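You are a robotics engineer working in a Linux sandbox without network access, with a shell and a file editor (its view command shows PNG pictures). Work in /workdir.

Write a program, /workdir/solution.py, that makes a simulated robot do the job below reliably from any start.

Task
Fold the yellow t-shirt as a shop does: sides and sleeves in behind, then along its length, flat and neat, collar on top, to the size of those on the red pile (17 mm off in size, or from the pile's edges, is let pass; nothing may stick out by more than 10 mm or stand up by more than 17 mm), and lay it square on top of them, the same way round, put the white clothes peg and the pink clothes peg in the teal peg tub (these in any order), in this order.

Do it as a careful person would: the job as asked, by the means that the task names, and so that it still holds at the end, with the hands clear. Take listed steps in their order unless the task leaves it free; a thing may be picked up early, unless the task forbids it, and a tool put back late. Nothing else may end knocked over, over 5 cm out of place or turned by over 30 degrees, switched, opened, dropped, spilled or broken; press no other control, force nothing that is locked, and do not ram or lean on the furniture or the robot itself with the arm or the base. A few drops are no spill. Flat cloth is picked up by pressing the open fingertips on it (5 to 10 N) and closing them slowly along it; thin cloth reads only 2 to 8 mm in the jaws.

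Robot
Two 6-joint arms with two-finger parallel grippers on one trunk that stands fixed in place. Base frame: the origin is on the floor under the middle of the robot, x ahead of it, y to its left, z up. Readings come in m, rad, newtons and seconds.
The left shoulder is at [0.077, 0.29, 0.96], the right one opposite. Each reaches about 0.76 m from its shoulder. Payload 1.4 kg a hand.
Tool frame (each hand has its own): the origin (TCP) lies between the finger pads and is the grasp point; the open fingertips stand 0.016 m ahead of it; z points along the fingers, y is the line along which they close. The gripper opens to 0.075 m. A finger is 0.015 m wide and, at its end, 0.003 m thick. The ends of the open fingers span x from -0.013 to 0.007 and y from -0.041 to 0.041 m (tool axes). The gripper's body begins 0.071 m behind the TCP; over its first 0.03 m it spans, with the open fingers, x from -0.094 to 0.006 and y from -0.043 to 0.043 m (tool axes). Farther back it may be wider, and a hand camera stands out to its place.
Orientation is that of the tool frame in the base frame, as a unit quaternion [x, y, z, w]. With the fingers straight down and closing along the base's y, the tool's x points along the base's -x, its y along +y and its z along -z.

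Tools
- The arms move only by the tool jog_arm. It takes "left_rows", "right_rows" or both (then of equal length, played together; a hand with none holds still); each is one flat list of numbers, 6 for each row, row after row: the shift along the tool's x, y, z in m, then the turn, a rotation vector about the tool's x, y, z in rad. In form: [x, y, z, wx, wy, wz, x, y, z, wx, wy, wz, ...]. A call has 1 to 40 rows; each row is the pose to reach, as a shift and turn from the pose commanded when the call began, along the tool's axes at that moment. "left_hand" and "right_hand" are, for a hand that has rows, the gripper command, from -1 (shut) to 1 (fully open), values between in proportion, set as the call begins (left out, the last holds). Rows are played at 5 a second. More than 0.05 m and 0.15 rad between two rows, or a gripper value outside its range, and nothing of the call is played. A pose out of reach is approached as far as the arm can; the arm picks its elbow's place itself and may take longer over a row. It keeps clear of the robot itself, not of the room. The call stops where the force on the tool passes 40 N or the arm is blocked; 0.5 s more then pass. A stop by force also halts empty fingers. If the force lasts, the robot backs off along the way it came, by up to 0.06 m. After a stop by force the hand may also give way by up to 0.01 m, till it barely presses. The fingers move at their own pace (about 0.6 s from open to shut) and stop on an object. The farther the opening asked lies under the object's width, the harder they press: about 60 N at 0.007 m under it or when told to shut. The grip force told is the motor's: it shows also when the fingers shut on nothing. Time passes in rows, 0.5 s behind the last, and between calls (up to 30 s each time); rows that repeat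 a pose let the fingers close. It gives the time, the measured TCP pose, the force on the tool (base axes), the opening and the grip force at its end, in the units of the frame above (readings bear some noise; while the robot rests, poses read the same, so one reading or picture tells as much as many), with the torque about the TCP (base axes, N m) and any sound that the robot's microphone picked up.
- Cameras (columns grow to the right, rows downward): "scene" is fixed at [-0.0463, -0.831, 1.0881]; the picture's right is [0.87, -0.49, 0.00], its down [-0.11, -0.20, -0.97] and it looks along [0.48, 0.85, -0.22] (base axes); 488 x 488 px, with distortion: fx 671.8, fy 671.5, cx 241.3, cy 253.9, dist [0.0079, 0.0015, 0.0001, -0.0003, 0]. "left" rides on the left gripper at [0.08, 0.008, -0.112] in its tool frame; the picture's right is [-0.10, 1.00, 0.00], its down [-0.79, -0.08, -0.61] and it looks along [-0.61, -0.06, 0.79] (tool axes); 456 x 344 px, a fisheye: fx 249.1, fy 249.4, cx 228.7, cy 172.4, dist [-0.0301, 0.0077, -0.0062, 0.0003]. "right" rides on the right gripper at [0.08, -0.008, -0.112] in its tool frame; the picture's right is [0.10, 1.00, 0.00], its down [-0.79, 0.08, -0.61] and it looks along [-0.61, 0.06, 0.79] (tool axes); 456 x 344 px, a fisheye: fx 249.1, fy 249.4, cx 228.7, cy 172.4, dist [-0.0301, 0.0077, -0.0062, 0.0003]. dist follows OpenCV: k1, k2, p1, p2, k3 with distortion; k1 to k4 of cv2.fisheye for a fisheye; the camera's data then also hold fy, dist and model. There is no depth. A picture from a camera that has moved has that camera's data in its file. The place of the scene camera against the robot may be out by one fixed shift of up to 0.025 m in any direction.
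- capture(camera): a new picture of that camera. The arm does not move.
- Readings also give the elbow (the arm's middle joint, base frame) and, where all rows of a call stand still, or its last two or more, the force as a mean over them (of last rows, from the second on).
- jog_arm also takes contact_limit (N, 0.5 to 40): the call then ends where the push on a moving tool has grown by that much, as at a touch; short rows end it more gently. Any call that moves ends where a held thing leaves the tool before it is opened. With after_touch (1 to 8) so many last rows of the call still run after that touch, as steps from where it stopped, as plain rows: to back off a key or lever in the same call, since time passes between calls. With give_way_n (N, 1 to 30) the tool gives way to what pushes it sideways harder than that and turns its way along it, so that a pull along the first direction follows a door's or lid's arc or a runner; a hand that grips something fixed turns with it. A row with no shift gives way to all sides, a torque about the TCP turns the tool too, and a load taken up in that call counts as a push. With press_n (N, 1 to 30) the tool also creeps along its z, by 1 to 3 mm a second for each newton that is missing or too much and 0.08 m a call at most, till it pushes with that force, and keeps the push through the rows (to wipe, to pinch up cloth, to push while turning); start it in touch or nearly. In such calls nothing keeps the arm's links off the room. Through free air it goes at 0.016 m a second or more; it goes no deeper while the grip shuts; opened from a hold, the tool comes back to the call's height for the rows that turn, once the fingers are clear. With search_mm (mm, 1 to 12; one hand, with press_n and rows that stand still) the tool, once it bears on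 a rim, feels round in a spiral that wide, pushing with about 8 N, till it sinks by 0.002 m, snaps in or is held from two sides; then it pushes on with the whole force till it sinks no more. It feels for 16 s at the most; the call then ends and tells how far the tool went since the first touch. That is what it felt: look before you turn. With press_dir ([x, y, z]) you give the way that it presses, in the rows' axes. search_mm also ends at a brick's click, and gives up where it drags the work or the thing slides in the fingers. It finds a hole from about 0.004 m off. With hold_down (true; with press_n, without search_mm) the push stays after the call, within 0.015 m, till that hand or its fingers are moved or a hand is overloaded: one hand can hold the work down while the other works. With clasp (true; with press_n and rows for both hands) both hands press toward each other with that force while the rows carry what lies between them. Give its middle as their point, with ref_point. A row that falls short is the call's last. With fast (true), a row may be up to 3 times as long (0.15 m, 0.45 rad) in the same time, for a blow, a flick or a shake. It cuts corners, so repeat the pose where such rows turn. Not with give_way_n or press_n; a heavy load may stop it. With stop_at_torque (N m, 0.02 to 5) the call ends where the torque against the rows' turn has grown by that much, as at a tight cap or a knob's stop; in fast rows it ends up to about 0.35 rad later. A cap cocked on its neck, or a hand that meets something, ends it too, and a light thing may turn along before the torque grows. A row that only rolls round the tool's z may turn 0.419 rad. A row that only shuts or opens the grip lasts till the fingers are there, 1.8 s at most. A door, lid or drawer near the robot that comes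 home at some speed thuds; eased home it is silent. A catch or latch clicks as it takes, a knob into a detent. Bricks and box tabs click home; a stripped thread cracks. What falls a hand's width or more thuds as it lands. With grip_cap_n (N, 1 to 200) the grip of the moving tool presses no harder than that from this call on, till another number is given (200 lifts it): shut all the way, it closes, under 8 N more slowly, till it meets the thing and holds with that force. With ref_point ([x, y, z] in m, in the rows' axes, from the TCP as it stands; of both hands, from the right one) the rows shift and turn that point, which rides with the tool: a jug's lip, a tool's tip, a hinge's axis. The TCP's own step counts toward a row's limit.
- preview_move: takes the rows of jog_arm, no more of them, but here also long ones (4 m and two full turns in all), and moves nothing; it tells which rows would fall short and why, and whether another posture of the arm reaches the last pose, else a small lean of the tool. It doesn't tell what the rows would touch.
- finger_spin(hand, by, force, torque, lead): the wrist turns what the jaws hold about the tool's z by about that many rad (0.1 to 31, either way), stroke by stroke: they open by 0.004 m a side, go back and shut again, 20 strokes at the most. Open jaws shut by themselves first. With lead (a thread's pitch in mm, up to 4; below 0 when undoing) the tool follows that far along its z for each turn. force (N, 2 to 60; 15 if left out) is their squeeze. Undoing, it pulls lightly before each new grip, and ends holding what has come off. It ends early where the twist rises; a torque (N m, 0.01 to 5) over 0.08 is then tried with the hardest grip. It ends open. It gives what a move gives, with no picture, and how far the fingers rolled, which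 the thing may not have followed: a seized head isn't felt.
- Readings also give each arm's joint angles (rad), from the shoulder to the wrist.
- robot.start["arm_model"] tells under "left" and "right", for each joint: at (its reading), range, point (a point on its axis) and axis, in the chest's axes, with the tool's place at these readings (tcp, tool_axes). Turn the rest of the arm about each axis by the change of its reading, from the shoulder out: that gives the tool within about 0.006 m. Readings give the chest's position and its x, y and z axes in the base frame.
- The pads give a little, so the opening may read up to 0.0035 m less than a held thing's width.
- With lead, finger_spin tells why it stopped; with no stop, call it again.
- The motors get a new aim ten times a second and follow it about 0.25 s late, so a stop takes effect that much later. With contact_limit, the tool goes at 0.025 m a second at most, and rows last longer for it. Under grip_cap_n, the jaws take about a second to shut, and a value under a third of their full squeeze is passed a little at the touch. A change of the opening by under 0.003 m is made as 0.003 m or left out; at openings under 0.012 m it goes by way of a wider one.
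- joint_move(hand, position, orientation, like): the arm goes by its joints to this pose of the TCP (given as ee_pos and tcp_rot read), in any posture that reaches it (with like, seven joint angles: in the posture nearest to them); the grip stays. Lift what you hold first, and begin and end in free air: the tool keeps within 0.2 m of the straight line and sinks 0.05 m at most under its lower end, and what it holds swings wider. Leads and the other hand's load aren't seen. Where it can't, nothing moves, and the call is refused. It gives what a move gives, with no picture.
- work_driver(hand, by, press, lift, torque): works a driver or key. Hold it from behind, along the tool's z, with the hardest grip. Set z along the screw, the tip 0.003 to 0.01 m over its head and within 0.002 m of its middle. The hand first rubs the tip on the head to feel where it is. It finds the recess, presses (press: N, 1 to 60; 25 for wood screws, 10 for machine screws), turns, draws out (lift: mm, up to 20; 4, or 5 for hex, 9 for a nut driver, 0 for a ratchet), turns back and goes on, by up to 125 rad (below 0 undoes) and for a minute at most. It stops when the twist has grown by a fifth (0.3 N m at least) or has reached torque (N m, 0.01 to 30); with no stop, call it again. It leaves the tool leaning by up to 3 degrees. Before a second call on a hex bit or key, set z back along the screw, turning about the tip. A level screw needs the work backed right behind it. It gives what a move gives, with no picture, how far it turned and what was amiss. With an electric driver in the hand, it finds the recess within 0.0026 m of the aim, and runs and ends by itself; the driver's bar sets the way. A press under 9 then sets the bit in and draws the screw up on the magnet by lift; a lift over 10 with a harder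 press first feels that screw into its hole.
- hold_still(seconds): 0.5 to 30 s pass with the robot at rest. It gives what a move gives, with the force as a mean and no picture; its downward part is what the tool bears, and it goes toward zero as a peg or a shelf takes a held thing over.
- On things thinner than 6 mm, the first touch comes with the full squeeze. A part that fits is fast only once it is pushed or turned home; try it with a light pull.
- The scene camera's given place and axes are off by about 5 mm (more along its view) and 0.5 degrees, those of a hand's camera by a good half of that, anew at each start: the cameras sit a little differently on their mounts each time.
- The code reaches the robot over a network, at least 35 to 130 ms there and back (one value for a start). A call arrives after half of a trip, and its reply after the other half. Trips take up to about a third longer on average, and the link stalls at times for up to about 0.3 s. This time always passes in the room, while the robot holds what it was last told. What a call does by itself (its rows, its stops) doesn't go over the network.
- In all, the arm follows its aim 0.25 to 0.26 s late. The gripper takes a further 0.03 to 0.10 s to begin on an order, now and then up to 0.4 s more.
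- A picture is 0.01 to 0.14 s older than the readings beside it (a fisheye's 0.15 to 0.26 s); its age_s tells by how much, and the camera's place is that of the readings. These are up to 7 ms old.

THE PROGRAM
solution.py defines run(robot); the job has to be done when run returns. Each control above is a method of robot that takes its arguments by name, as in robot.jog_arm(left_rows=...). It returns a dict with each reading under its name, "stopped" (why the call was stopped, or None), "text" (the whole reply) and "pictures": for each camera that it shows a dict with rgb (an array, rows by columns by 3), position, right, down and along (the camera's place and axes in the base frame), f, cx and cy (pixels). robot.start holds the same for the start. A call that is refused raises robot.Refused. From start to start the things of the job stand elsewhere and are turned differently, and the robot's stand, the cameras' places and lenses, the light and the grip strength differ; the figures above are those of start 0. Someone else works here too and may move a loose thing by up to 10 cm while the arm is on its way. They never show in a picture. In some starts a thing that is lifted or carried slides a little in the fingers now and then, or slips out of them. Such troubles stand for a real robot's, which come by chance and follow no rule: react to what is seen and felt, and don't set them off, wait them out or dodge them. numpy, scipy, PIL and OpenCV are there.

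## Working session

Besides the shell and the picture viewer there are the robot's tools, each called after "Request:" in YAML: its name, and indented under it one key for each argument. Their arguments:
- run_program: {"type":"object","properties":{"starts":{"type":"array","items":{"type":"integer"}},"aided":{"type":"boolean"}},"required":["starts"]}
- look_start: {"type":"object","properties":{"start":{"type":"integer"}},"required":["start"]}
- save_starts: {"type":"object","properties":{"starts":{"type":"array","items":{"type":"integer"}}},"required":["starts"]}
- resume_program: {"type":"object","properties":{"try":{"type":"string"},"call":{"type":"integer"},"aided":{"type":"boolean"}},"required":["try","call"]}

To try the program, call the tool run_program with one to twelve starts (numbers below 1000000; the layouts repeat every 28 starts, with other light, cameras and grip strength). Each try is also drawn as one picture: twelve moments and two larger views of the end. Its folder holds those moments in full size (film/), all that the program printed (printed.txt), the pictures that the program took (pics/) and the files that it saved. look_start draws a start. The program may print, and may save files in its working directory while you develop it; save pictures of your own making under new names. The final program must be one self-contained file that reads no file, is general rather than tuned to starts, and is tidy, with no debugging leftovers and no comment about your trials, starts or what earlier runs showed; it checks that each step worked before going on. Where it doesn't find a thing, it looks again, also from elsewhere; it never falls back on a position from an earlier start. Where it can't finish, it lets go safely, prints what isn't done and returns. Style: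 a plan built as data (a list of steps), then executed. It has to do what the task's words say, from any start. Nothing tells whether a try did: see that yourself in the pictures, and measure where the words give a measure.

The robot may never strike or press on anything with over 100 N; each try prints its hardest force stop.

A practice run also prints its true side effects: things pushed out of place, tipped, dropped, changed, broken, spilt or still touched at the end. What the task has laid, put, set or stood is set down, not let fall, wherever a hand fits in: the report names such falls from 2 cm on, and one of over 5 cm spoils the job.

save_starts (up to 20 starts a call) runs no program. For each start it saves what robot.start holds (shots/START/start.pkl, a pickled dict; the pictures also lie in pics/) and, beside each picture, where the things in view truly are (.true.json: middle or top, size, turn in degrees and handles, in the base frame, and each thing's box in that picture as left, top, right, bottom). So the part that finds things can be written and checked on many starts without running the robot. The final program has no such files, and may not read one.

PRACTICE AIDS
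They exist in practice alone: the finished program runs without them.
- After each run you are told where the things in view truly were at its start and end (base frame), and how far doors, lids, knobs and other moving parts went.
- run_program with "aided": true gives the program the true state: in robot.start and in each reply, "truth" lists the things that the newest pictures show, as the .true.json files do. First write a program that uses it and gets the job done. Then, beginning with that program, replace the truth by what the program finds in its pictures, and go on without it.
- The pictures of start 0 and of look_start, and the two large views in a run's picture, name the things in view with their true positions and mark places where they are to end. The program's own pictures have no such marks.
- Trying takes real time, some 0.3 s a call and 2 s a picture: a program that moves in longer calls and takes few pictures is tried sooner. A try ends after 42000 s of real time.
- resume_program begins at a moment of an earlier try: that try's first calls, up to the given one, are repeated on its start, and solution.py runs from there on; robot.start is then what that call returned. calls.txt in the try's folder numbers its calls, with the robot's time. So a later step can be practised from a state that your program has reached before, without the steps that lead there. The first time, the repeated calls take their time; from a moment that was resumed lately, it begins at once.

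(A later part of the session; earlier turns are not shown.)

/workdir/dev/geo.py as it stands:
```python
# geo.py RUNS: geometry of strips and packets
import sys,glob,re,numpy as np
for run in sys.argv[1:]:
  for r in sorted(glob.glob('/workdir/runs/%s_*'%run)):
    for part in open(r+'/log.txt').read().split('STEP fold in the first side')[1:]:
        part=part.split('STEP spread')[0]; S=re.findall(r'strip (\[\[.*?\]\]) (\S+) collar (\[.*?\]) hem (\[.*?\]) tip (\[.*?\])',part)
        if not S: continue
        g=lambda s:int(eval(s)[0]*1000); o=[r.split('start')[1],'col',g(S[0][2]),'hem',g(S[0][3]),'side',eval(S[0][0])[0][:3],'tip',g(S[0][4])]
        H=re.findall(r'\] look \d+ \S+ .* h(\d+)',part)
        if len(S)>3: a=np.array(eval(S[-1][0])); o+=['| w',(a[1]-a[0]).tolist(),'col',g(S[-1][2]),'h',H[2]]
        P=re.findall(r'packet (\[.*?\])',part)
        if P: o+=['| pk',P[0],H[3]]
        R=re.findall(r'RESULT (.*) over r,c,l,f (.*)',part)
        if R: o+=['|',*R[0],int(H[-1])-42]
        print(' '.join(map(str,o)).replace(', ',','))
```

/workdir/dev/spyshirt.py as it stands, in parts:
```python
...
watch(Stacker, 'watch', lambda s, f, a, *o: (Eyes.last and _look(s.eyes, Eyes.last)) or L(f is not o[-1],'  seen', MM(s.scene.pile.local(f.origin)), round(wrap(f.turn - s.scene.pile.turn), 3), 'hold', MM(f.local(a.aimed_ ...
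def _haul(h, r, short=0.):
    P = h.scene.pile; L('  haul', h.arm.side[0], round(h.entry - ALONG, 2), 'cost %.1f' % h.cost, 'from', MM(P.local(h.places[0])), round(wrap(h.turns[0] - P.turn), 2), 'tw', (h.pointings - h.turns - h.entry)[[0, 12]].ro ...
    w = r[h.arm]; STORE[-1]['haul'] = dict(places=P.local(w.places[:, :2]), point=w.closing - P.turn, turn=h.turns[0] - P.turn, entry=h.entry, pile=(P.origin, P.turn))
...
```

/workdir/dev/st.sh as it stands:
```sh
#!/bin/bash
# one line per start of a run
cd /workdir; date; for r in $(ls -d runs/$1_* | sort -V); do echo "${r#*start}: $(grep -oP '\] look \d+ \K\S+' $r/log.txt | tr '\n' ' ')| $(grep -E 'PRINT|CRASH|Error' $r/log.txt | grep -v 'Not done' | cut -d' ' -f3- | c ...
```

Request:
run_program:
  starts: [168,169,170,171,172,173,174,175,178,179,181,187]
  aided: true

```text
start 168: the program ran to its end; ended at 775 s after 475 calls; force stops 0; side effects: none; picture: runs/049_start168/film.png
truly, at the start (base frame, m): yellow t-shirt middle [0.548, 0.274, 0.766], its own corners (two of the hem, then the upper outer ends) [[0.567, 0.274, 0.741], [0.516, 0.317, 0.741], [0.483, 0.343, 0.745], [0.635, 0.227, 0.741]], the middle of its top edge [0.51, 0.382, 0.741], 24% lying open; white clothes peg middle [0.462, 0.08, 0.748], turned -107.0 degrees; teal peg tub top [0.381, -0.233, 0.744], turned -80.0 degrees; pink clothes peg middle [0.395, -0.083, 0.748], turned -4.0 degrees; teal peg tub middle [0.381, -0.233, 0.76], turned -80.0 degrees; folded red t-shirt middle [0.592, -0.113, 0.771], turned -83.0 degrees; folded red t-shirt middle [0.592, -0.105, 0.75], turned -86.0 degrees
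truly, at the end (base frame, m): yellow t-shirt middle [0.419, 0.294, 0.754], its own corners (two of the hem, then the upper outer ends) [[0.382, 0.363, 0.745], [0.428, 0.355, 0.748], [0.431, 0.308, 0.749], [0.445, 0.357, 0.754]], the middle of its top edge [0.416, 0.411, 0.75], 29% lying open; teal peg tub top [0.381, -0.233, 0.744], turned -80.0 degrees; pink clothes peg middle [0.524, -0.281, 0.748], turned 37.0 degrees; folded red t-shirt middle [0.592, -0.113, 0.771], turned -83.0 degrees; folded red t-shirt middle [0.592, -0.105, 0.75], turned -86.0 degrees; teal peg tub middle [0.381, -0.233, 0.76], turned -80.0 degrees
truly, parts that move: top dark chest of drawers dark drawer slides from 0 (shut) to 313 (open) mm: 0 at the start, 0 to 0 on the way, 0 at the end
CRASH

start 169: the program ran to its end; ended at 487 s after 314 calls; force stops 0; side effects: none; picture: runs/049_start169/film.png
truly, at the start (base frame, m): yellow t-shirt middle [0.54, 0.334, 0.766], its own corners (two of the hem, then the upper outer ends) [[0.558, 0.327, 0.741], [0.524, 0.385, 0.741], [0.503, 0.421, 0.745], [0.606, 0.26, 0.741]], the middle of its top edge [0.541, 0.449, 0.741], 24% lying open; white clothes peg middle [0.339, 0.044, 0.748], turned 112.0 degrees; teal peg tub top [0.341, -0.218, 0.744], turned -83.0 degrees; pink clothes peg middle [0.394, -0.064, 0.748], turned 43.0 degrees; teal peg tub middle [0.341, -0.218, 0.76], turned -83.0 degrees; folded red t-shirt middle [0.611, -0.092, 0.771], turned -105.0 degrees; folded red t-shirt middle [0.609, -0.089, 0.75], turned -108.0 degrees
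truly, at the end (base frame, m): yellow t-shirt middle [0.368, 0.29, 0.759], its own corners (two of the hem, then the upper outer ends) [[0.34, 0.372, 0.745], [0.388, 0.365, 0.748], [0.395, 0.284, 0.754], [0.405, 0.362, 0.763]], the middle of its top edge [0.35, 0.399, 0.752], 22% lying open; white clothes peg middle [0.449, -0.22, 0.748], turned 133.0 degrees; pink clothes peg middle [0.537, -0.236, 0.748], turned -59.0 degrees; folded red t-shirt middle [0.609, -0.089, 0.75], turned -108.0 degrees; folded red t-shirt middle [0.611, -0.092, 0.771], turned -105.0 degrees; teal peg tub middle [0.341, -0.218, 0.76], turned -83.0 degrees
truly, parts that move: top dark chest of drawers dark drawer slides from 0 (shut) to 313 (open) mm: 0 at the start, 0 to 0 on the way, 0 at the end
CRASH

start 170: the program ran to its end; ended at 669 s after 403 calls; force stops 0; side effects: none; picture: runs/049_start170/film.png
truly, at the start (base frame, m): yellow t-shirt middle [0.373, 0.488, 0.766], its own corners (two of the hem, then the upper outer ends) [[0.387, 0.5, 0.741], [0.321, 0.497, 0.741], [0.279, 0.494, 0.745], [0.469, 0.513, 0.741]], the middle of its top edge [0.271, 0.54, 0.741], 24% lying open; white clothes peg middle [0.396, 0.236, 0.748], turned -72.0 degrees; teal peg tub top [0.566, -0.006, 0.744], turned -62.0 degrees; pink clothes peg middle [0.519, 0.107, 0.748], turned -178.0 degrees
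truly, at the end (base frame, m): yellow t-shirt middle [0.439, 0.384, 0.747], its own corners (two of the hem, then the upper outer ends) [[0.592, 0.334, 0.741], [0.499, 0.629, 0.746], [0.352, 0.363, 0.752], [0.478, 0.143, 0.747]], the middle of its top edge [0.263, 0.292, 0.742], 73% lying open; white clothes peg middle [0.475, 0.022, 0.748], turned -77.0 degrees; teal peg tub top [0.566, -0.006, 0.744], turned -62.0 degrees; pink clothes peg middle [0.511, 0.087, 0.748], turned -89.0 degrees; folded red t-shirt middle [0.707, 0.22, 0.771], turned -47.0 degrees; folded red t-shirt middle [0.705, 0.22, 0.75], turned -49.0 degrees

start 171: the program ran to its end; ended at 470 s after 309 calls; force stops 0; side effects: none; picture: runs/049_start171/film.png
truly, at the start (base frame, m): yellow t-shirt middle [0.596, 0.038, 0.766], its own corners (two of the hem, then the upper outer ends) [[0.612, 0.028, 0.741], [0.588, 0.091, 0.741], [0.572, 0.13, 0.745], [0.649, -0.045, 0.741]], the middle of its top edge [0.614, 0.151, 0.741], 24% lying open; white clothes peg middle [0.333, -0.132, 0.748], turned 33.0 degrees; teal peg tub top [0.374, -0.352, 0.744], turned -104.0 degrees; pink clothes peg middle [0.379, -0.244, 0.748], turned 145.0 degrees; teal peg tub middle [0.374, -0.352, 0.76], turned -104.0 degrees; folded red t-shirt middle [0.599, -0.29, 0.771], turned -81.0 degrees; folded red t-shirt middle [0.598, -0.281, 0.75], turned -84.0 degrees
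truly, at the end (base frame, m): yellow t-shirt middle [0.401, 0.252, 0.753], its own corners (two of the hem, then the upper outer ends) [[0.371, 0.288, 0.746], [0.408, 0.285, 0.748], [0.417, 0.268, 0.751], [0.431, 0.321, 0.752]], the middle of its top edge [0.397, 0.378, 0.742], 32% lying open; white clothes peg middle [0.454, -0.441, 0.748], turned 20.0 degrees; teal peg tub top [0.374, -0.352, 0.744], turned -104.0 degrees; pink clothes peg middle [0.585, -0.443, 0.748], turned 144.0 degrees; folded red t-shirt middle [0.598, -0.281, 0.75], turned -84.0 degrees; folded red t-shirt middle [0.599, -0.29, 0.771], turned -81.0 degrees; brass oil cup middle [0.37, 0.575, 0.758], turned 180.0 degrees; brass oil cup middle [0.37, 0.647, 0.758], turned 180.0 degrees
truly, parts that move: top dark chest of drawers dark drawer slides from 0 (shut) to 313 (open) mm: 0 at the start, 0 to 0 on the way, 0 at the end
CRASH

start 172: the program ran to its end; ended at 448 s after 298 calls; force stops 0; side effects: none; picture: runs/049_start172/film.png
truly, at the start (base frame, m): yellow t-shirt middle [0.471, 0.214, 0.766], its own corners (two of the hem, then the upper outer ends) [[0.49, 0.211, 0.741], [0.446, 0.262, 0.741], [0.418, 0.293, 0.745], [0.549, 0.154, 0.741]], the middle of its top edge [0.45, 0.328, 0.741], 24% lying open; white clothes peg middle [0.412, 0.062, 0.748], turned -171.0 degrees; teal peg tub top [0.358, -0.208, 0.744], turned -90.0 degrees; pink clothes peg middle [0.349, -0.091, 0.748], turned -65.0 degrees; teal peg tub middle [0.358, -0.208, 0.76], turned -90.0 degrees; folded red t-shirt middle [0.608, -0.126, 0.771], turned -90.0 degrees; folded red t-shirt middle [0.606, -0.123, 0.75], turned -93.0 degrees
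truly, at the end (base frame, m): yellow t-shirt middle [0.395, 0.311, 0.754], its own corners (two of the hem, then the upper outer ends) [[0.363, 0.376, 0.746], [0.407, 0.361, 0.749], [0.425, 0.314, 0.749], [0.437, 0.353, 0.76]], the middle of its top edge [0.395, 0.439, 0.742], 29% lying open; white clothes peg middle [0.448, -0.248, 0.748], turned 161.0 degrees; pink clothes peg middle [0.438, -0.178, 0.748], turned -117.0 degrees; folded red t-shirt middle [0.606, -0.123, 0.75], turned -93.0 degrees; folded red t-shirt middle [0.608, -0.126, 0.771], turned -90.0 degrees; teal peg tub middle [0.358, -0.208, 0.76], turned -90.0 degrees
truly, parts that move: top dark chest of drawers dark drawer slides from 0 (shut) to 313 (open) mm: 0 at the start, 0 to 0 on the way, 0 at the end
CRASH

start 173: the program ran to its end; ended at 722 s after 415 calls; force stops 0; side effects: none; picture: runs/049_start173/film.png
truly, at the start (base frame, m): yellow t-shirt middle [0.381, 0.432, 0.766], its own corners (two of the hem, then the upper outer ends) [[0.4, 0.437, 0.741], [0.339, 0.465, 0.741], [0.3, 0.481, 0.745], [0.478, 0.411, 0.741]], the middle of its top edge [0.315, 0.526, 0.741], 24% lying open; white clothes peg middle [0.443, 0.189, 0.748], turned 49.0 degrees; teal peg tub top [0.614, 0.092, 0.744], turned -63.0 degrees; pink clothes peg middle [0.523, 0.15, 0.748], turned 42.0 degrees; teal peg tub middle [0.614, 0.092, 0.76], turned -63.0 degrees; folded red t-shirt middle [0.712, 0.317, 0.771], turned -36.0 degrees; folded red t-shirt middle [0.705, 0.323, 0.75], turned -38.0 degrees
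truly, at the end (base frame, m): yellow t-shirt middle [0.405, 0.392, 0.746], its own corners (two of the hem, then the upper outer ends) [[0.436, 0.66, 0.775], [0.291, 0.4, 0.757], [0.555, 0.201, 0.763], [0.2, 0.463, 0.742]], the middle of its top edge [0.335, 0.246, 0.742], 63% lying open; white clothes peg middle [0.527, 0.064, 0.748], turned -20.0 degrees; teal peg tub top [0.614, 0.092, 0.744], turned -63.0 degrees; pink clothes peg middle [0.578, 0.005, 0.748], turned -8.0 degrees; folded red t-shirt middle [0.699, 0.324, 0.771], turned -44.0 degrees; folded red t-shirt middle [0.701, 0.323, 0.75], turned -40.0 degrees; teal peg tub middle [0.614, 0.092, 0.76], turned -63.0 degrees

start 174: the program ran to its end; ended at 659 s after 420 calls; force stops 0; side effects: none; picture: runs/049_start174/film.png
truly, at the start (base frame, m): yellow t-shirt middle [0.683, 0.154, 0.766], its own corners (two of the hem, then the upper outer ends) [[0.701, 0.146, 0.741], [0.67, 0.205, 0.741], [0.649, 0.242, 0.745], [0.746, 0.077, 0.741]], the middle of its top edge [0.688, 0.269, 0.741], 24% lying open; white clothes peg middle [0.435, -0.135, 0.748], turned -66.0 degrees; teal peg tub top [0.437, -0.352, 0.744], turned -99.0 degrees; pink clothes peg middle [0.424, -0.228, 0.748], turned 3.0 degrees; teal peg tub middle [0.437, -0.352, 0.76], turned -99.0 degrees; folded red t-shirt middle [0.695, -0.279, 0.771], turned -102.0 degrees; folded red t-shirt middle [0.693, -0.278, 0.75], turned -105.0 degrees
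truly, at the end (base frame, m): yellow t-shirt middle [0.471, 0.28, 0.755], its own corners (two of the hem, then the upper outer ends) [[0.435, 0.33, 0.746], [0.5, 0.327, 0.758], [0.514, 0.282, 0.749], [0.436, 0.302, 0.748]], the middle of its top edge [0.464, 0.367, 0.754], 29% lying open; white clothes peg middle [0.527, -0.385, 0.748], turned -65.0 degrees; teal peg tub top [0.437, -0.352, 0.744], turned -99.0 degrees; pink clothes peg middle [0.591, -0.4, 0.748], turned -45.0 degrees; folded red t-shirt middle [0.693, -0.278, 0.75], turned -105.0 degrees; folded red t-shirt middle [0.695, -0.279, 0.771], turned -102.0 degrees
CRASH

start 175: the program ran to its end; ended at 670 s after 396 calls; force stops 0; side effects: none; picture: runs/049_start175/film.png
truly, at the start (base frame, m): yellow t-shirt middle [0.452, 0.19, 0.766], its own corners (two of the hem, then the upper outer ends) [[0.468, 0.18, 0.741], [0.448, 0.244, 0.741], [0.436, 0.284, 0.745], [0.499, 0.104, 0.741]], the middle of its top edge [0.479, 0.302, 0.741], 24% lying open; white clothes peg middle [0.316, -0.075, 0.748], turned -134.0 degrees; teal peg tub top [0.362, -0.295, 0.744], turned -178.0 degrees; pink clothes peg middle [0.343, -0.173, 0.748], turned -145.0 degrees; teal peg tub middle [0.362, -0.295, 0.76], turned -178.0 degrees; folded red t-shirt middle [0.583, -0.134, 0.771], turned -107.0 degrees; folded red t-shirt middle [0.582, -0.13, 0.75], turned -109.0 degrees
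truly, at the end (base frame, m): yellow t-shirt middle [0.542, 0.337, 0.755], its own corners (two of the hem, then the upper outer ends) [[0.393, 0.164, 0.742], [0.538, 0.219, 0.757], [0.628, 0.447, 0.741], [0.569, 0.251, 0.745]], the middle of its top edge [0.52, 0.435, 0.742], 37% lying open; white clothes peg middle [0.512, -0.313, 0.748], turned -155.0 degrees; teal peg tub top [0.362, -0.295, 0.744], turned -178.0 degrees; pink clothes peg middle [0.343, -0.173, 0.748], turned -145.0 degrees; folded red t-shirt middle [0.583, -0.134, 0.771], turned -107.0 degrees; folded red t-shirt middle [0.582, -0.13, 0.75], turned -109.0 degrees; teal peg tub middle [0.362, -0.295, 0.76], turned -178.0 degrees

start 178: the program ran to its end; ended at 456 s after 293 calls; force stops 0; side effects: none; picture: runs/049_start178/film.png
truly, at the start (base frame, m): yellow t-shirt middle [0.532, 0.137, 0.766], its own corners (two of the hem, then the upper outer ends) [[0.55, 0.131, 0.741], [0.514, 0.187, 0.741], [0.491, 0.223, 0.745], [0.6, 0.065, 0.741]], the middle of its top edge [0.528, 0.252, 0.741], 24% lying open; white clothes peg middle [0.404, -0.076, 0.748], turned 179.0 degrees; teal peg tub top [0.277, -0.319, 0.744], turned -89.0 degrees; pink clothes peg middle [0.276, -0.098, 0.748], turned -15.0 degrees; teal peg tub middle [0.277, -0.319, 0.76], turned -89.0 degrees; folded red t-shirt middle [0.52, -0.238, 0.771], turned -77.0 degrees; folded red t-shirt middle [0.519, -0.229, 0.75], turned -80.0 degrees
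truly, at the end (base frame, m): yellow t-shirt middle [0.382, 0.259, 0.754], its own corners (two of the hem, then the upper outer ends) [[0.34, 0.32, 0.745], [0.393, 0.307, 0.748], [0.383, 0.254, 0.749], [0.413, 0.337, 0.751]], the middle of its top edge [0.382, 0.373, 0.742], 29% lying open; pink clothes peg middle [0.681, -0.336, 0.748], turned 8.0 degrees; folded red t-shirt middle [0.52, -0.238, 0.771], turned -77.0 degrees; folded red t-shirt middle [0.519, -0.229, 0.75], turned -80.0 degrees; brass oil cup middle [0.32, 0.675, 0.758], turned 180.0 degrees
truly, parts that move: top dark chest of drawers dark drawer slides from 0 (shut) to 313 (open) mm: 0 at the start, 0 to 0 on the way, 0 at the end
CRASH

start 179: the program ran to its end; ended at 554 s after 350 calls; force stops 0; side effects: none; picture: runs/049_start179/film.png
truly, at the start (base frame, m): yellow t-shirt middle [0.405, 0.173, 0.766], its own corners (two of the hem, then the upper outer ends) [[0.424, 0.173, 0.741], [0.371, 0.213, 0.741], [0.337, 0.238, 0.745], [0.495, 0.13, 0.741]], the middle of its top edge [0.36, 0.278, 0.741], 24% lying open; white clothes peg middle [0.467, -0.072, 0.748], turned -18.0 degrees; teal peg tub top [0.609, -0.262, 0.744], turned -37.0 degrees; pink clothes peg middle [0.514, -0.182, 0.748], turned 21.0 degrees; teal peg tub middle [0.609, -0.262, 0.76], turned -37.0 degrees; folded red t-shirt middle [0.669, 0.063, 0.771], turned -31.0 degrees; folded red t-shirt middle [0.662, 0.069, 0.75], turned -33.0 degrees
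truly, at the end (base frame, m): yellow t-shirt middle [0.329, 0.341, 0.755], its own corners (two of the hem, then the upper outer ends) [[0.281, 0.419, 0.747], [0.364, 0.399, 0.748], [0.337, 0.327, 0.753], [0.345, 0.394, 0.755]], the middle of its top edge [0.304, 0.457, 0.742], 29% lying open; white clothes peg middle [0.635, -0.15, 0.748], turned 1.0 degrees; teal peg tub top [0.609, -0.262, 0.744], turned -37.0 degrees; pink clothes peg middle [0.514, -0.182, 0.748], turned 21.0 degrees; folded red t-shirt middle [0.669, 0.063, 0.771], turned -31.0 degrees; folded red t-shirt middle [0.662, 0.069, 0.75], turned -33.0 degrees
CRASH

start 181: the program ran to its end; ended at 625 s after 399 calls; force stops 0; side effects: none; picture: runs/049_start181/film.png
truly, at the start (base frame, m): yellow t-shirt middle [0.449, 0.173, 0.766], its own corners (two of the hem, then the upper outer ends) [[0.468, 0.175, 0.741], [0.412, 0.211, 0.741], [0.375, 0.232, 0.745], [0.542, 0.138, 0.741]], the middle of its top edge [0.396, 0.275, 0.741], 24% lying open; white clothes peg middle [0.468, -0.018, 0.748], turned -16.0 degrees; teal peg tub top [0.654, -0.249, 0.744], turned -44.0 degrees; pink clothes peg middle [0.536, -0.129, 0.748], turned -173.0 degrees
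truly, at the end (base frame, m): yellow t-shirt middle [0.35, 0.325, 0.755], its own corners (two of the hem, then the upper outer ends) [[0.341, 0.407, 0.755], [0.346, 0.393, 0.76], [0.376, 0.324, 0.749], [0.344, 0.32, 0.762]], the middle of its top edge [0.304, 0.431, 0.742], 29% lying open; white clothes peg middle [0.622, -0.155, 0.748], turned -10.0 degrees; teal peg tub top [0.654, -0.249, 0.744], turned -44.0 degrees; pink clothes peg middle [0.558, -0.193, 0.748], turned 174.0 degrees; folded red t-shirt middle [0.718, -0.01, 0.75], turned -35.0 degrees; folded red t-shirt middle [0.725, -0.016, 0.771], turned -32.0 degrees
CRASH

start 187: the program ran to its end; ended at 473 s after 298 calls; force stops 0; side effects: none; picture: runs/049_start187/film.png
truly, at the start (base frame, m): yellow t-shirt middle [0.507, 0.124, 0.766], its own corners (two of the hem, then the upper outer ends) [[0.524, 0.114, 0.741], [0.5, 0.177, 0.741], [0.484, 0.216, 0.745], [0.56, 0.04, 0.741]], the middle of its top edge [0.526, 0.237, 0.741], 24% lying open; white clothes peg middle [0.449, -0.034, 0.748], turned -68.0 degrees; teal peg tub top [0.391, -0.316, 0.744], turned -99.0 degrees; pink clothes peg middle [0.413, -0.115, 0.748], turned -11.0 degrees; teal peg tub middle [0.391, -0.316, 0.76], turned -99.0 degrees; folded red t-shirt middle [0.614, -0.225, 0.771], turned -67.0 degrees; folded red t-shirt middle [0.611, -0.223, 0.75], turned -69.0 degrees
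truly, at the end (base frame, m): yellow t-shirt middle [0.435, 0.284, 0.755], its own corners (two of the hem, then the upper outer ends) [[0.385, 0.341, 0.746], [0.442, 0.342, 0.75], [0.417, 0.306, 0.755], [0.462, 0.366, 0.754]], the middle of its top edge [0.43, 0.384, 0.742], 28% lying open; white clothes peg middle [0.474, -0.344, 0.748], turned -135.0 degrees; teal peg tub top [0.391, -0.316, 0.744], turned -99.0 degrees; pink clothes peg middle [0.684, -0.355, 0.748], turned -19.0 degrees; folded red t-shirt middle [0.614, -0.225, 0.771], turned -67.0 degrees; folded red t-shirt middle [0.611, -0.223, 0.75], turned -69.0 degrees
truly, parts that move: top dark chest of drawers dark drawer slides from 0 (shut) to 313 (open) mm: 0 at the start, 0 to 0 on the way, 0 at the end
CRASH
```

```bash
cd /workdir; tail -22 runs/049_start169/log.txt | cut -c1-200; bash dev/st.sh 049 | cut -c1-260; python3 dev/geo.py 049
```

```text
[1544|474|c308]    ?? right hand would fall short: row 5, 9 (row 5: the arm can't take that pose from this posture; short by 0.076 m and 3.491 rad; another posture of the arm reaches the last 
[1580|483|c312]   pinch True [8.1] [[1.0, 1.0, 5.0]]
[1580|483|c312]   open from [8.1]
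[1600|487|c314] CRASH on.py", line 2094, in run
    left_undone = execute(make_plan(rig))
  File "solution.py", line 2079, in execute
    step.action(*step.arguments)
    ~~~~~~~~~~~^^^^^^^^^^^^^^^^^
  File "solution.py", line 2226, in act
    L('STEP', st.name); NOTE[0] = '_'.join(st.name.split()[-2:]); f(*a)
                                                                  ~^^^^
  File "solution.py", line 1902, in stack
    self.draw(arm, packet.frame)
    ~~~~~~~~~^^^^^^^^^^^^^^^^^^^
  File "solution.py", line 1885, in draw
    course = Course(haul.ways(short, place[2] - TABLE - WEDGE_HEIGHT), self.scene.blocks())
                    ~~~~~~~~~^^^^^^^^^^^^^^^^^^^^^^^^^^^^^^^^^^^^^^^^
  File "solution.py", line 2137, in new
    r = old(self, *a, **k); tell(self, r, *a, **k); return r
                            ~~~~^^^^^^^^^^^^^^^^^^
TypeError: _haul() takes from 2 to 3 positional arguments but 4 were given

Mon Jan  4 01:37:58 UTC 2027
168: the_shirt end ends hem side end end ends side side first_side end ends side side first_side second_sleeve second_sleeve its_length its_length | fold in the first side: the shirt lies twisted;fold it along its length: the fingers did not get hold of the sh
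169: the_shirt end ends ends hem side side first_side second_sleeve second_sleeve its_length | on.py", line 2094, in run;takes from 2 to 3 positional arguments but 4 were given; stops 0 
170: the_shirt end ends end ends side side side first_side end end end end ends end ends | fold in the first side: the shirt lies twisted;wall; stops 0 [2369|669|c403]
171: the_shirt end ends side first_side side first_side second_sleeve second_sleeve its_length | fold in the first side: the first side is not folded neatly;on.py", line 2094, in run;takes from 2 to 3 positional arguments but 4 were given; stops 0 
172: the_shirt end ends hem side side first_side second_sleeve second_sleeve its_length | on.py", line 2094, in run;takes from 2 to 3 positional arguments but 4 were given; stops 17 
173: the_shirt end ends hem end side side end ends end ends end ends end end ends end | wall; stops 4 [2379|722|c415]
174: the_shirt end ends side first_side side first_side end ends hem side side first_side second_sleeve second_sleeve its_length | fold in the first side: the first side is not folded neatly;fold in the first side: the shirt lies twisted;on.py", line 2094, in 
175: the_shirt end ends hem side side end ends side side end ends side first_side second_sleeve second_sleeve its_length | fold in the first side: the shirt lies twisted;fold in the first side: the shirt lies twisted;fold it along its length: the folded shirt 
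178: the_shirt end ends hem side side first_side second_sleeve second_sleeve its_length | on.py", line 2094, in run;takes from 2 to 3 positional arguments but 4 were given; stops 0 
179: the_shirt end end end end ends hem side first_side side first_side second_sleeve second_sleeve its_length | fold in the first side: the first side is not folded neatly;on.py", line 2094, in run;takes from 2 to 3 positional arguments but 4 were given; stop
181: the_shirt end end end ends end ends side side end ends side first_side second_sleeve second_sleeve its_length | on.py", line 2094, in run;takes from 2 to 3 positional arguments but 4 were given; stops 0 
187: the_shirt end ends hem side side first_side second_sleeve second_sleeve its_length | on.py", line 2094, in run;takes from 2 to 3 positional arguments but 4 were given; stops 0 
168 col 4 hem -153 side [-156,-160,-161] tip -240 | w [174,180,185,185,179,169] col 3 h 50 | pk [0.186,0.224] 43
169 col 11 hem -149 side [-155,-152,-155] tip -235 | w [164,166,170,174,179,182] col 12 h 38 | pk [0.171,0.204] 65
171 col 25 hem -158 side [-163,-159,-153] tip -229
171 col 12 hem -152 side [-160,-161,-160] tip -237 | w [169,175,183,186,189,187] col 9 h 50 | pk [0.201,0.249] 38
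172 col 15 hem -167 side [-168,-166,-164] tip -227 | w [163,167,171,174,187,184] col 19 h 50 | pk [0.191,0.234] 46
174 col 10 hem -123 side [-133,-139,-145] tip -247
174 col 0 hem -151 side [-158,-160,-170] tip -257 | w [169,171,180,188,188,193] col 12 h 44 | pk [0.207,0.222] 57
175 col 4 hem -150 side [-154,-156,-157] tip -241 | w [157,166,175,178,180,198] col 10 h 55 | pk [0.175,0.201] 58
178 col 16 hem -147 side [-149,-155,-155] tip -233 | w [169,179,188,187,183,185] col 3 h 48 | pk [0.191,0.226] 41
179 col -13 hem -170 side [-175,-180,-179] tip -252
179 col 4 hem -171 side [-173,-168,-165] tip -241 | w [167,170,185,189,189,189] col 12 h 38 | pk [0.201,0.229] 43
181 col 12 hem -163 side [-165,-161,-161] tip -234 | w [149,158,162,175,186,195] col 19 h 39 | pk [0.201,0.223] 44
187 col 1 hem -146 side [-155,-158,-158] tip -242 | w [157,156,166,171,180,180] col 4 h 42 | pk [0.192,0.229] 42
```

```bash
cd /workdir && sed -i 's/def _haul(h, r, short=0.):/def _haul(h, r, *a):/' dev/spyshirt.py; cp -r src old/src049; grep -h -A1 '!!' runs/049_start172/log.txt | cut -c1-260 | head -8;  grep -h '!!' runs/049_start173/log.txt | cut -c1-260 | head -4; grep -h MOVED runs/049*/log.txt | cut -c1-200; cat dev/rows.py; python3 dev/rows.py 049 150 2 14 168 170 173 174 175 179 181
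```

```text
[1367|413|c275]    !! jog_arm ['the right forearm leant on something, up to 32 N', 'hardest press of base, trunk or arm so far: 32 N']
[1367|413|c275]   follow True [3.0, 3.3] [[-1.0, -1.0, 2.0], [5.0, -1.0, 4.0]]
--
[1394|415|c276]    !! jog_arm ['hardest press of base, trunk or arm so far: 32 N']
[1395|416|c277]    !! jog_arm ['hardest press of base, trunk or arm so far: 32 N']
[1396|419|c278]    !! jog_arm ['hardest press of base, trunk or arm so far: 32 N']
[1398|421|c279]    !! jog_arm ['hardest press of base, trunk or arm so far: 32 N']
[1399|423|c281]    !! jog_arm ['hardest press of base, trunk or arm so far: 32 N']
[823|308|c200]    !! jog_arm ["stopped in row 8 (left hand): the arm was blocked (arm near the robot's body); the commanded pose is now the measured one"] [-0.3, 1.2, -2.3] [-0.63, 0.44, 0.0, 1.98, 1.16, 1.71, 0.17]
[826|313|c204]    !! jog_arm ['left hand out of reach, approached as far as the arm can: row 1 (row 1: joint 4 at its end (1 is at the shoulder); short by 0.006 m and 0.0 rad)']
[852|338|c217]    !! jog_arm ["left hand out of reach, approached as far as the arm can: row 1 (row 1: the arm would meet the robot's body; short by 0.014 m and 0.035 rad)"]
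[855|342|c221]    !! jog_arm ['left hand out of reach, approached as far as the arm can: row 2 (row 2: joint 4 at its end (1 is at the shoulder); short by 0.007 m and 0.0 rad)']
[799|285|c189]    MOVED folded red t-shirt [0.71, 0.317, 0.769] [0.699, 0.324, 0.771]
# rows.py run size [first last] [starts..]: one row of looks per start
import sys,glob,cv2,numpy as np,re
run,sz=sys.argv[1],int(sys.argv[2]); a,b=(int(x) for x in (sys.argv[3:5] or (0,99))); only=sys.argv[5:]
R=sorted(glob.glob('/workdir/runs/%s_*'%run),key=lambda f:int(f.split('start')[-1])); rows=[]
for r in R:
    if only and r.split('start')[-1] not in only: continue
    rows.append([cv2.resize(cv2.imread(f),(sz,sz),interpolation=cv2.INTER_AREA) for f in sorted(glob.glob(r+'/look*.png'))[a:b]])
rows=[r for r in rows if r]; n=max(map(len,rows)); cv2.imwrite('/workdir/pics/tmp.png',np.vstack([np.hstack(r+[0*r[0]]*(n-len(r))) for r in rows]))
```

View /workdir/pics/tmp.png

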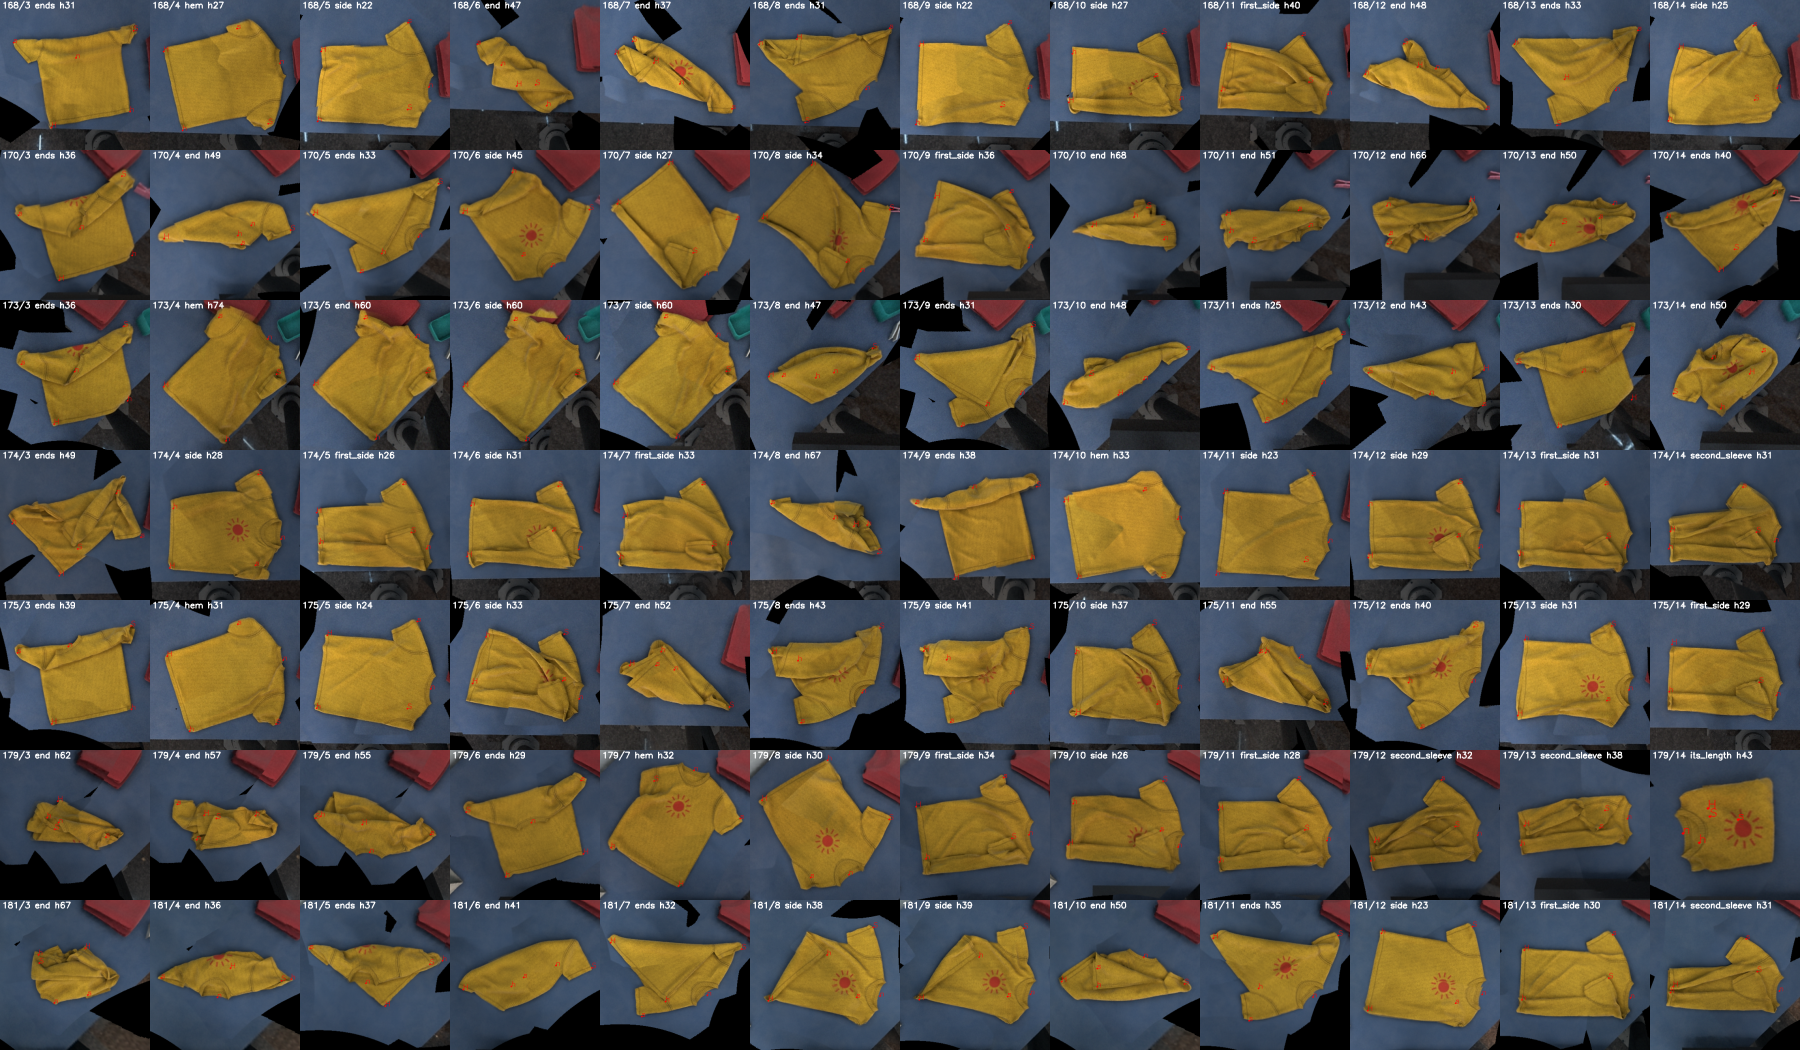

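```bash
cd /workdir && sed -n '/look 5 /,/look 6 /p' runs/049_start168/log.txt | cut -c1-150 | head -24; echo; sed -n '/STEP fold it along/,/follow/p' runs/049_start172/log.txt | cut -c1-200; echo;  sed -n '/look 4 /,/look 8 /p' runs/049_start173/log.txt | grep -v "lay \[" | cut -c1-130 | head -70; grep -l "leant on" runs/0[3-4]*/log.txt | while read f; do echo $f $(grep -h "leant on" $f | cut -c1-110 | head -2); done
```

```text
[810|291|c204] look 5 side 0.128 [0.524, 0.194] h22
[811|291|c204]   pose [0.536, 0.411] 3.08  [0.78, 0.58, 0.43, 0.66]
[811|291|c204]  try side [0.628, 0.028] [0.624, 0.373]
[812|291|c204]   lay [0.488, 0.425] 3.12
[815|295|c205]   course rl 43 195 5.4 r:gap2@11=5 r:pz@11=3 r:level@11=2
[815|295|c205]   lay [0.525, 0.438] 3.04
[815|295|c205]   course rl 44 210 5.4 r:gap2@11=5 r:pz@11=3 r:level@11=2
[815|295|c205]   lay [0.55, 0.462] 2.96
[815|295|c205]   course rl 44 221 5.4 r:gap2@11=5 r:pz@11=3 r:level@11=2
[815|295|c205]   lay [0.488, 0.462] 3.12
[816|295|c205]   course rl 43 197 5.4 r:gap2@11=5 r:pz@11=3 r:level@11=2
[816|295|c205]   lay [0.575, 0.438] 2.88
[816|295|c205]   course rl 44 214 5.4 r:gap2@11=5 r:pz@11=3 r:level@11=2
[816|295|c205]  try side [0.628, 0.034] [0.636, 0.379]
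[817|295|c205]   lay [0.488, 0.425] 3.12
[818|295|c205]   course rl 43 339 5.1 r:gap2@11=5 r:pz@11=3 r:level@11=2
[818|295|c205]   lay [0.525, 0.438] 3.04
[818|295|c205]   course rl 44 357 5.1 r:gap2@11=5 r:pz@11=3 r:level@11=2
[818|295|c205]   lay [0.55, 0.462] 2.96
[819|295|c205]   course rl 44 368 5.1 r:gap2@11=5 r:pz@11=3 r:level@11=2
[819|295|c205]   lay [0.488, 0.462] 3.12
[819|295|c205]   course rl 43 338 5.1 r:gap2@11=5 r:pz@11=3 r:level@11=2
[819|295|c205]   lay [0.575, 0.438] 2.88
[819|295|c205]   course rl 44 361 5.1 r:gap2@11=5 r:pz@11=3 r:level@11=2

[1219|397|c268] STEP fold it along its length
[1219|397|c268]   strip [[-83, -84, -85, -83, -94, -91], [80, 83, 86, 91, 93, 93]] 0.4337 collar [0.019, 0.415] hem [-0.077, 0.002] tip [-0.092, 0.345] [0.428, 0.469] 3.0482
[1221|399|c269]   course lr 43 405 4.3 r:gap5@42=3 r:pz@42=1 r:py@42=1
[1266|406|c274]   pinch True [3.0, 3.7] [[1.0, -6.0, 4.0], [-3.0, 1.0, 5.0]]
[1367|413|c275]    !! jog_arm ['the right forearm leant on something, up to 32 N', 'hardest press of base, trunk or arm so far: 32 N']
[1367|413|c275]   follow True [3.0, 3.3] [[-1.0, -1.0, 2.0], [5.0, -1.0, 4.0]]

[729|259|c183] look 4 hem 0.132 [0.433, 0.338] h74
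[729|259|c183]   pose [0.272, 0.473] 3.98  [0.33, 0.42, 0.43, 0.74]
[729|259|c183]  try side [0.648, 0.287] [0.373, 0.547]
[729|259|c183]  try side [0.643, 0.311] [0.381, 0.557]
[729|259|c183]  try side [0.465, 0.158] [0.195, 0.358]
[733|263|c184]   course rl 51 2883 24.9 r:gap5@50=25 r:py@50=14 r:pz@50=9
[734|263|c184]   course rl 51 975 14.6 r:gap5@50=15 r:py@50=7 r:gap2@50=6
[735|263|c184]   course rl 51 7961 29.1 r:gap5@50=29 r:py@50=25 r:pz@50=18
[736|263|c184]   course rl 51 610 6.7 r:py@50=7 r:gap3@50=7 r:gap1@50=6
[737|263|c184]   course rl 51 1116 15.7 r:gap5@50=16 r:py@50=7 r:pz@50=6
[737|263|c184]  try side [0.657, 0.343] [0.381, 0.557]
[737|263|c184]  try side [0.432, 0.15] [0.195, 0.358]
[739|263|c184]   course rl 51 670 8.7 r:gap3@50=9 r:py@50=7 r:gap1@50=6
[740|263|c184]   course rl 51 468 15.1 l:gap3@11=5 l:gap5@11=4 r:gap3@50=4
[740|263|c184]   course rl 51 5399 29.1 r:gap5@50=29 r:py@50=25 r:pz@50=19
[741|263|c184]   course rl 51 589 6.7 r:py@50=7 r:gap3@50=7 r:gap1@50=6
[742|263|c184]   course rl 51 512 15.6 r:gap3@50=5 l:gap3@11=5 l:gap5@11=4
[742|263|c184]  try side [0.629, 0.268] [0.381, 0.557]
[742|263|c184]  try side [0.509, 0.169] [0.195, 0.358]
[744|263|c184]   course rl 51 1240 16.8 r:gap5@50=17 r:py@50=8 r:px@50=7
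[744|263|c184]   course rl 51 510 6.3 r:gap5@50=6 r:level@11=6 l:gap3@11=5
[745|263|c184]   course rl 51 4803 22.0 r:gap5@50=22 r:py@50=21 r:px@50=18
[746|263|c184]   course rl 52 1090 16.1 r:gap5@51=16 r:py@51=8 r:px@51=6
[746|263|c184]   course rl 51 547 7.4 r:gap5@50=7 r:level@11=6 l:gap3@11=5
[746|263|c184]  try end [0.632, 0.27]
[749|263|c184]   course l 59 65 0.9 
[784|285|c189]   open from [0.0]
[799|285|c189]    MOVED folded red t-shirt [0.71, 0.317, 0.769] [0.699, 0.324, 0.771]
[800|288|c191]   pinch False [0.0] [[-26.0, -12.0, 108.0]]
[807|296|c197] look 5 end 0.126 [0.423, 0.34] h60
[807|296|c197]   pose [0.271, 0.472] 3.99  [0.14, 0.41, 0.43, 0.68]
[807|296|c197]  try side [0.6, 0.326] [0.372, 0.547]
[807|296|c197]  try side [0.604, 0.333] [0.381, 0.558]
[807|296|c197]  try side [0.463, 0.157] [0.201, 0.358]
[812|300|c198]   course rl 51 2852 24.9 r:gap5@50=25 r:py@50=14 r:pz@50=9
[812|300|c198]   course rl 51 940 14.6 r:gap5@50=15 r:py@50=7 r:gap2@50=6
[813|300|c198]   course rl 51 7927 29.2 r:gap5@50=29 r:py@50=25 r:pz@50=18
[814|300|c198]   course rl 51 2573 24.0 r:gap5@50=24 r:py@50=14 r:pz@50=9
[814|300|c198]   course rl 51 1081 15.7 r:gap5@50=16 r:py@50=7 r:pz@50=6
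[814|300|c198]  try side [0.628, 0.368] [0.381, 0.558]
[814|300|c198]  try side [0.438, 0.15] [0.201, 0.358]
[816|300|c198]   course rl 51 635 8.7 r:gap3@50=9 r:py@50=7 r:gap1@50=6
[817|300|c198]   course rl 51 317 4.1 l:gap3@11=4 l:gap5@11=3 r:gap3@50=3
[822|300|c199]    ?? right hand would fall short: row 5, 6, 7, 8, 9, 10, 11, 12, 13, 14, 15, 16, 17, 18, 19, 20, 21, 22, 23, 24, 2
[823|308|c200]    !! jog_arm ["stopped in row 8 (left hand): the arm was blocked (arm near the robot's body); the commanded pose i
[823|308|c200]   open from [44.3, 43.9]
[826|312|c203]   RECOVER right
[826|313|c204]    !! jog_arm ['left hand out of reach, approached as far as the arm can: row 1 (row 1: joint 4 at its end (1 is at
[827|314|c205]   RECOVER left
[828|315|c206]   pinch False [0.0, 0.0] [[23.0, -258.0, 259.0], [36.0, 146.0, 219.0]]
[836|325|c213] look 6 side 0.13 [0.431, 0.338] h60
[836|325|c213]   pose [0.273, 0.471] 3.99  [0.18, 0.4, 0.51, 0.69]
[836|325|c213]  try side [0.654, 0.279] [0.374, 0.546]
[836|325|c213]  try side [0.677, 0.304] [0.381, 0.556]
[836|325|c213]  try side [0.464, 0.157] [0.204, 0.359]
[840|329|c214]   course rl 51 2841 24.9 r:gap5@50=25 r:py@50=14 r:pz@50=9
[841|329|c214]   course rl 51 927 14.6 r:gap5@50=15 r:py@50=7 r:gap2@50=6
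[842|329|c214]   course rl 51 7922 29.2 r:gap5@50=29 r:py@50=25 r:pz@50=18
[842|329|c214]   course rl 51 2562 24.0 r:gap5@50=24 r:py@50=14 r:pz@50=9
[843|329|c214]   course rl 51 1068 15.7 r:gap5@50=16 r:py@50=7 r:pz@50=6
[843|329|c214]  try side [0.641, 0.352] [0.381, 0.556]
[843|329|c214]  try side [0.437, 0.149] [0.204, 0.359]
[844|329|c214]   course rl 51 622 8.7 r:gap3@50=9 r:py@50=7 r:gap1@50=6
[845|329|c214]   course rl 51 304 3.7 l:gap3@11=4 r:gap3@50=3 l:gap5@11=3
[850|329|c215]    ?? right hand would fall short: row 5, 6, 7, 8, 9, 10, 11, 12, 13, 14, 15, 16, 17, 18, 19, 20, 21, 22, 23, 24, 2
[852|338|c217]    !! jog_arm ["left hand out of reach, approached as far as the arm can: row 1 (row 1: the arm would meet the robo
[852|338|c217]   open from [43.7, 43.7]
[855|342|c220]   RECOVER right
[855|342|c221]    !! jog_arm ['left hand out of reach, approached as far as the arm can: row 2 (row 2: joint 4 at its end (1 is at
[856|343|c222]   RECOVER left
runs/043_start72/log.txt [1402|444|c275] !! jog_arm None ['right hand out of reach, approached as far as the arm can: row 1 (row 1: [1418|446|c277] !! jog_arm None ['the left upper arm leant on something, up to 5 N']
runs/044_start55/log.txt [964|299|c221] !! jog_arm ['the right forearm leant on something, up to 6 N']
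runs/049_start172/log.txt [1367|413|c275] !! jog_arm ['the right forearm leant on something, up to 32 N', 'hardest press of base, tru
```

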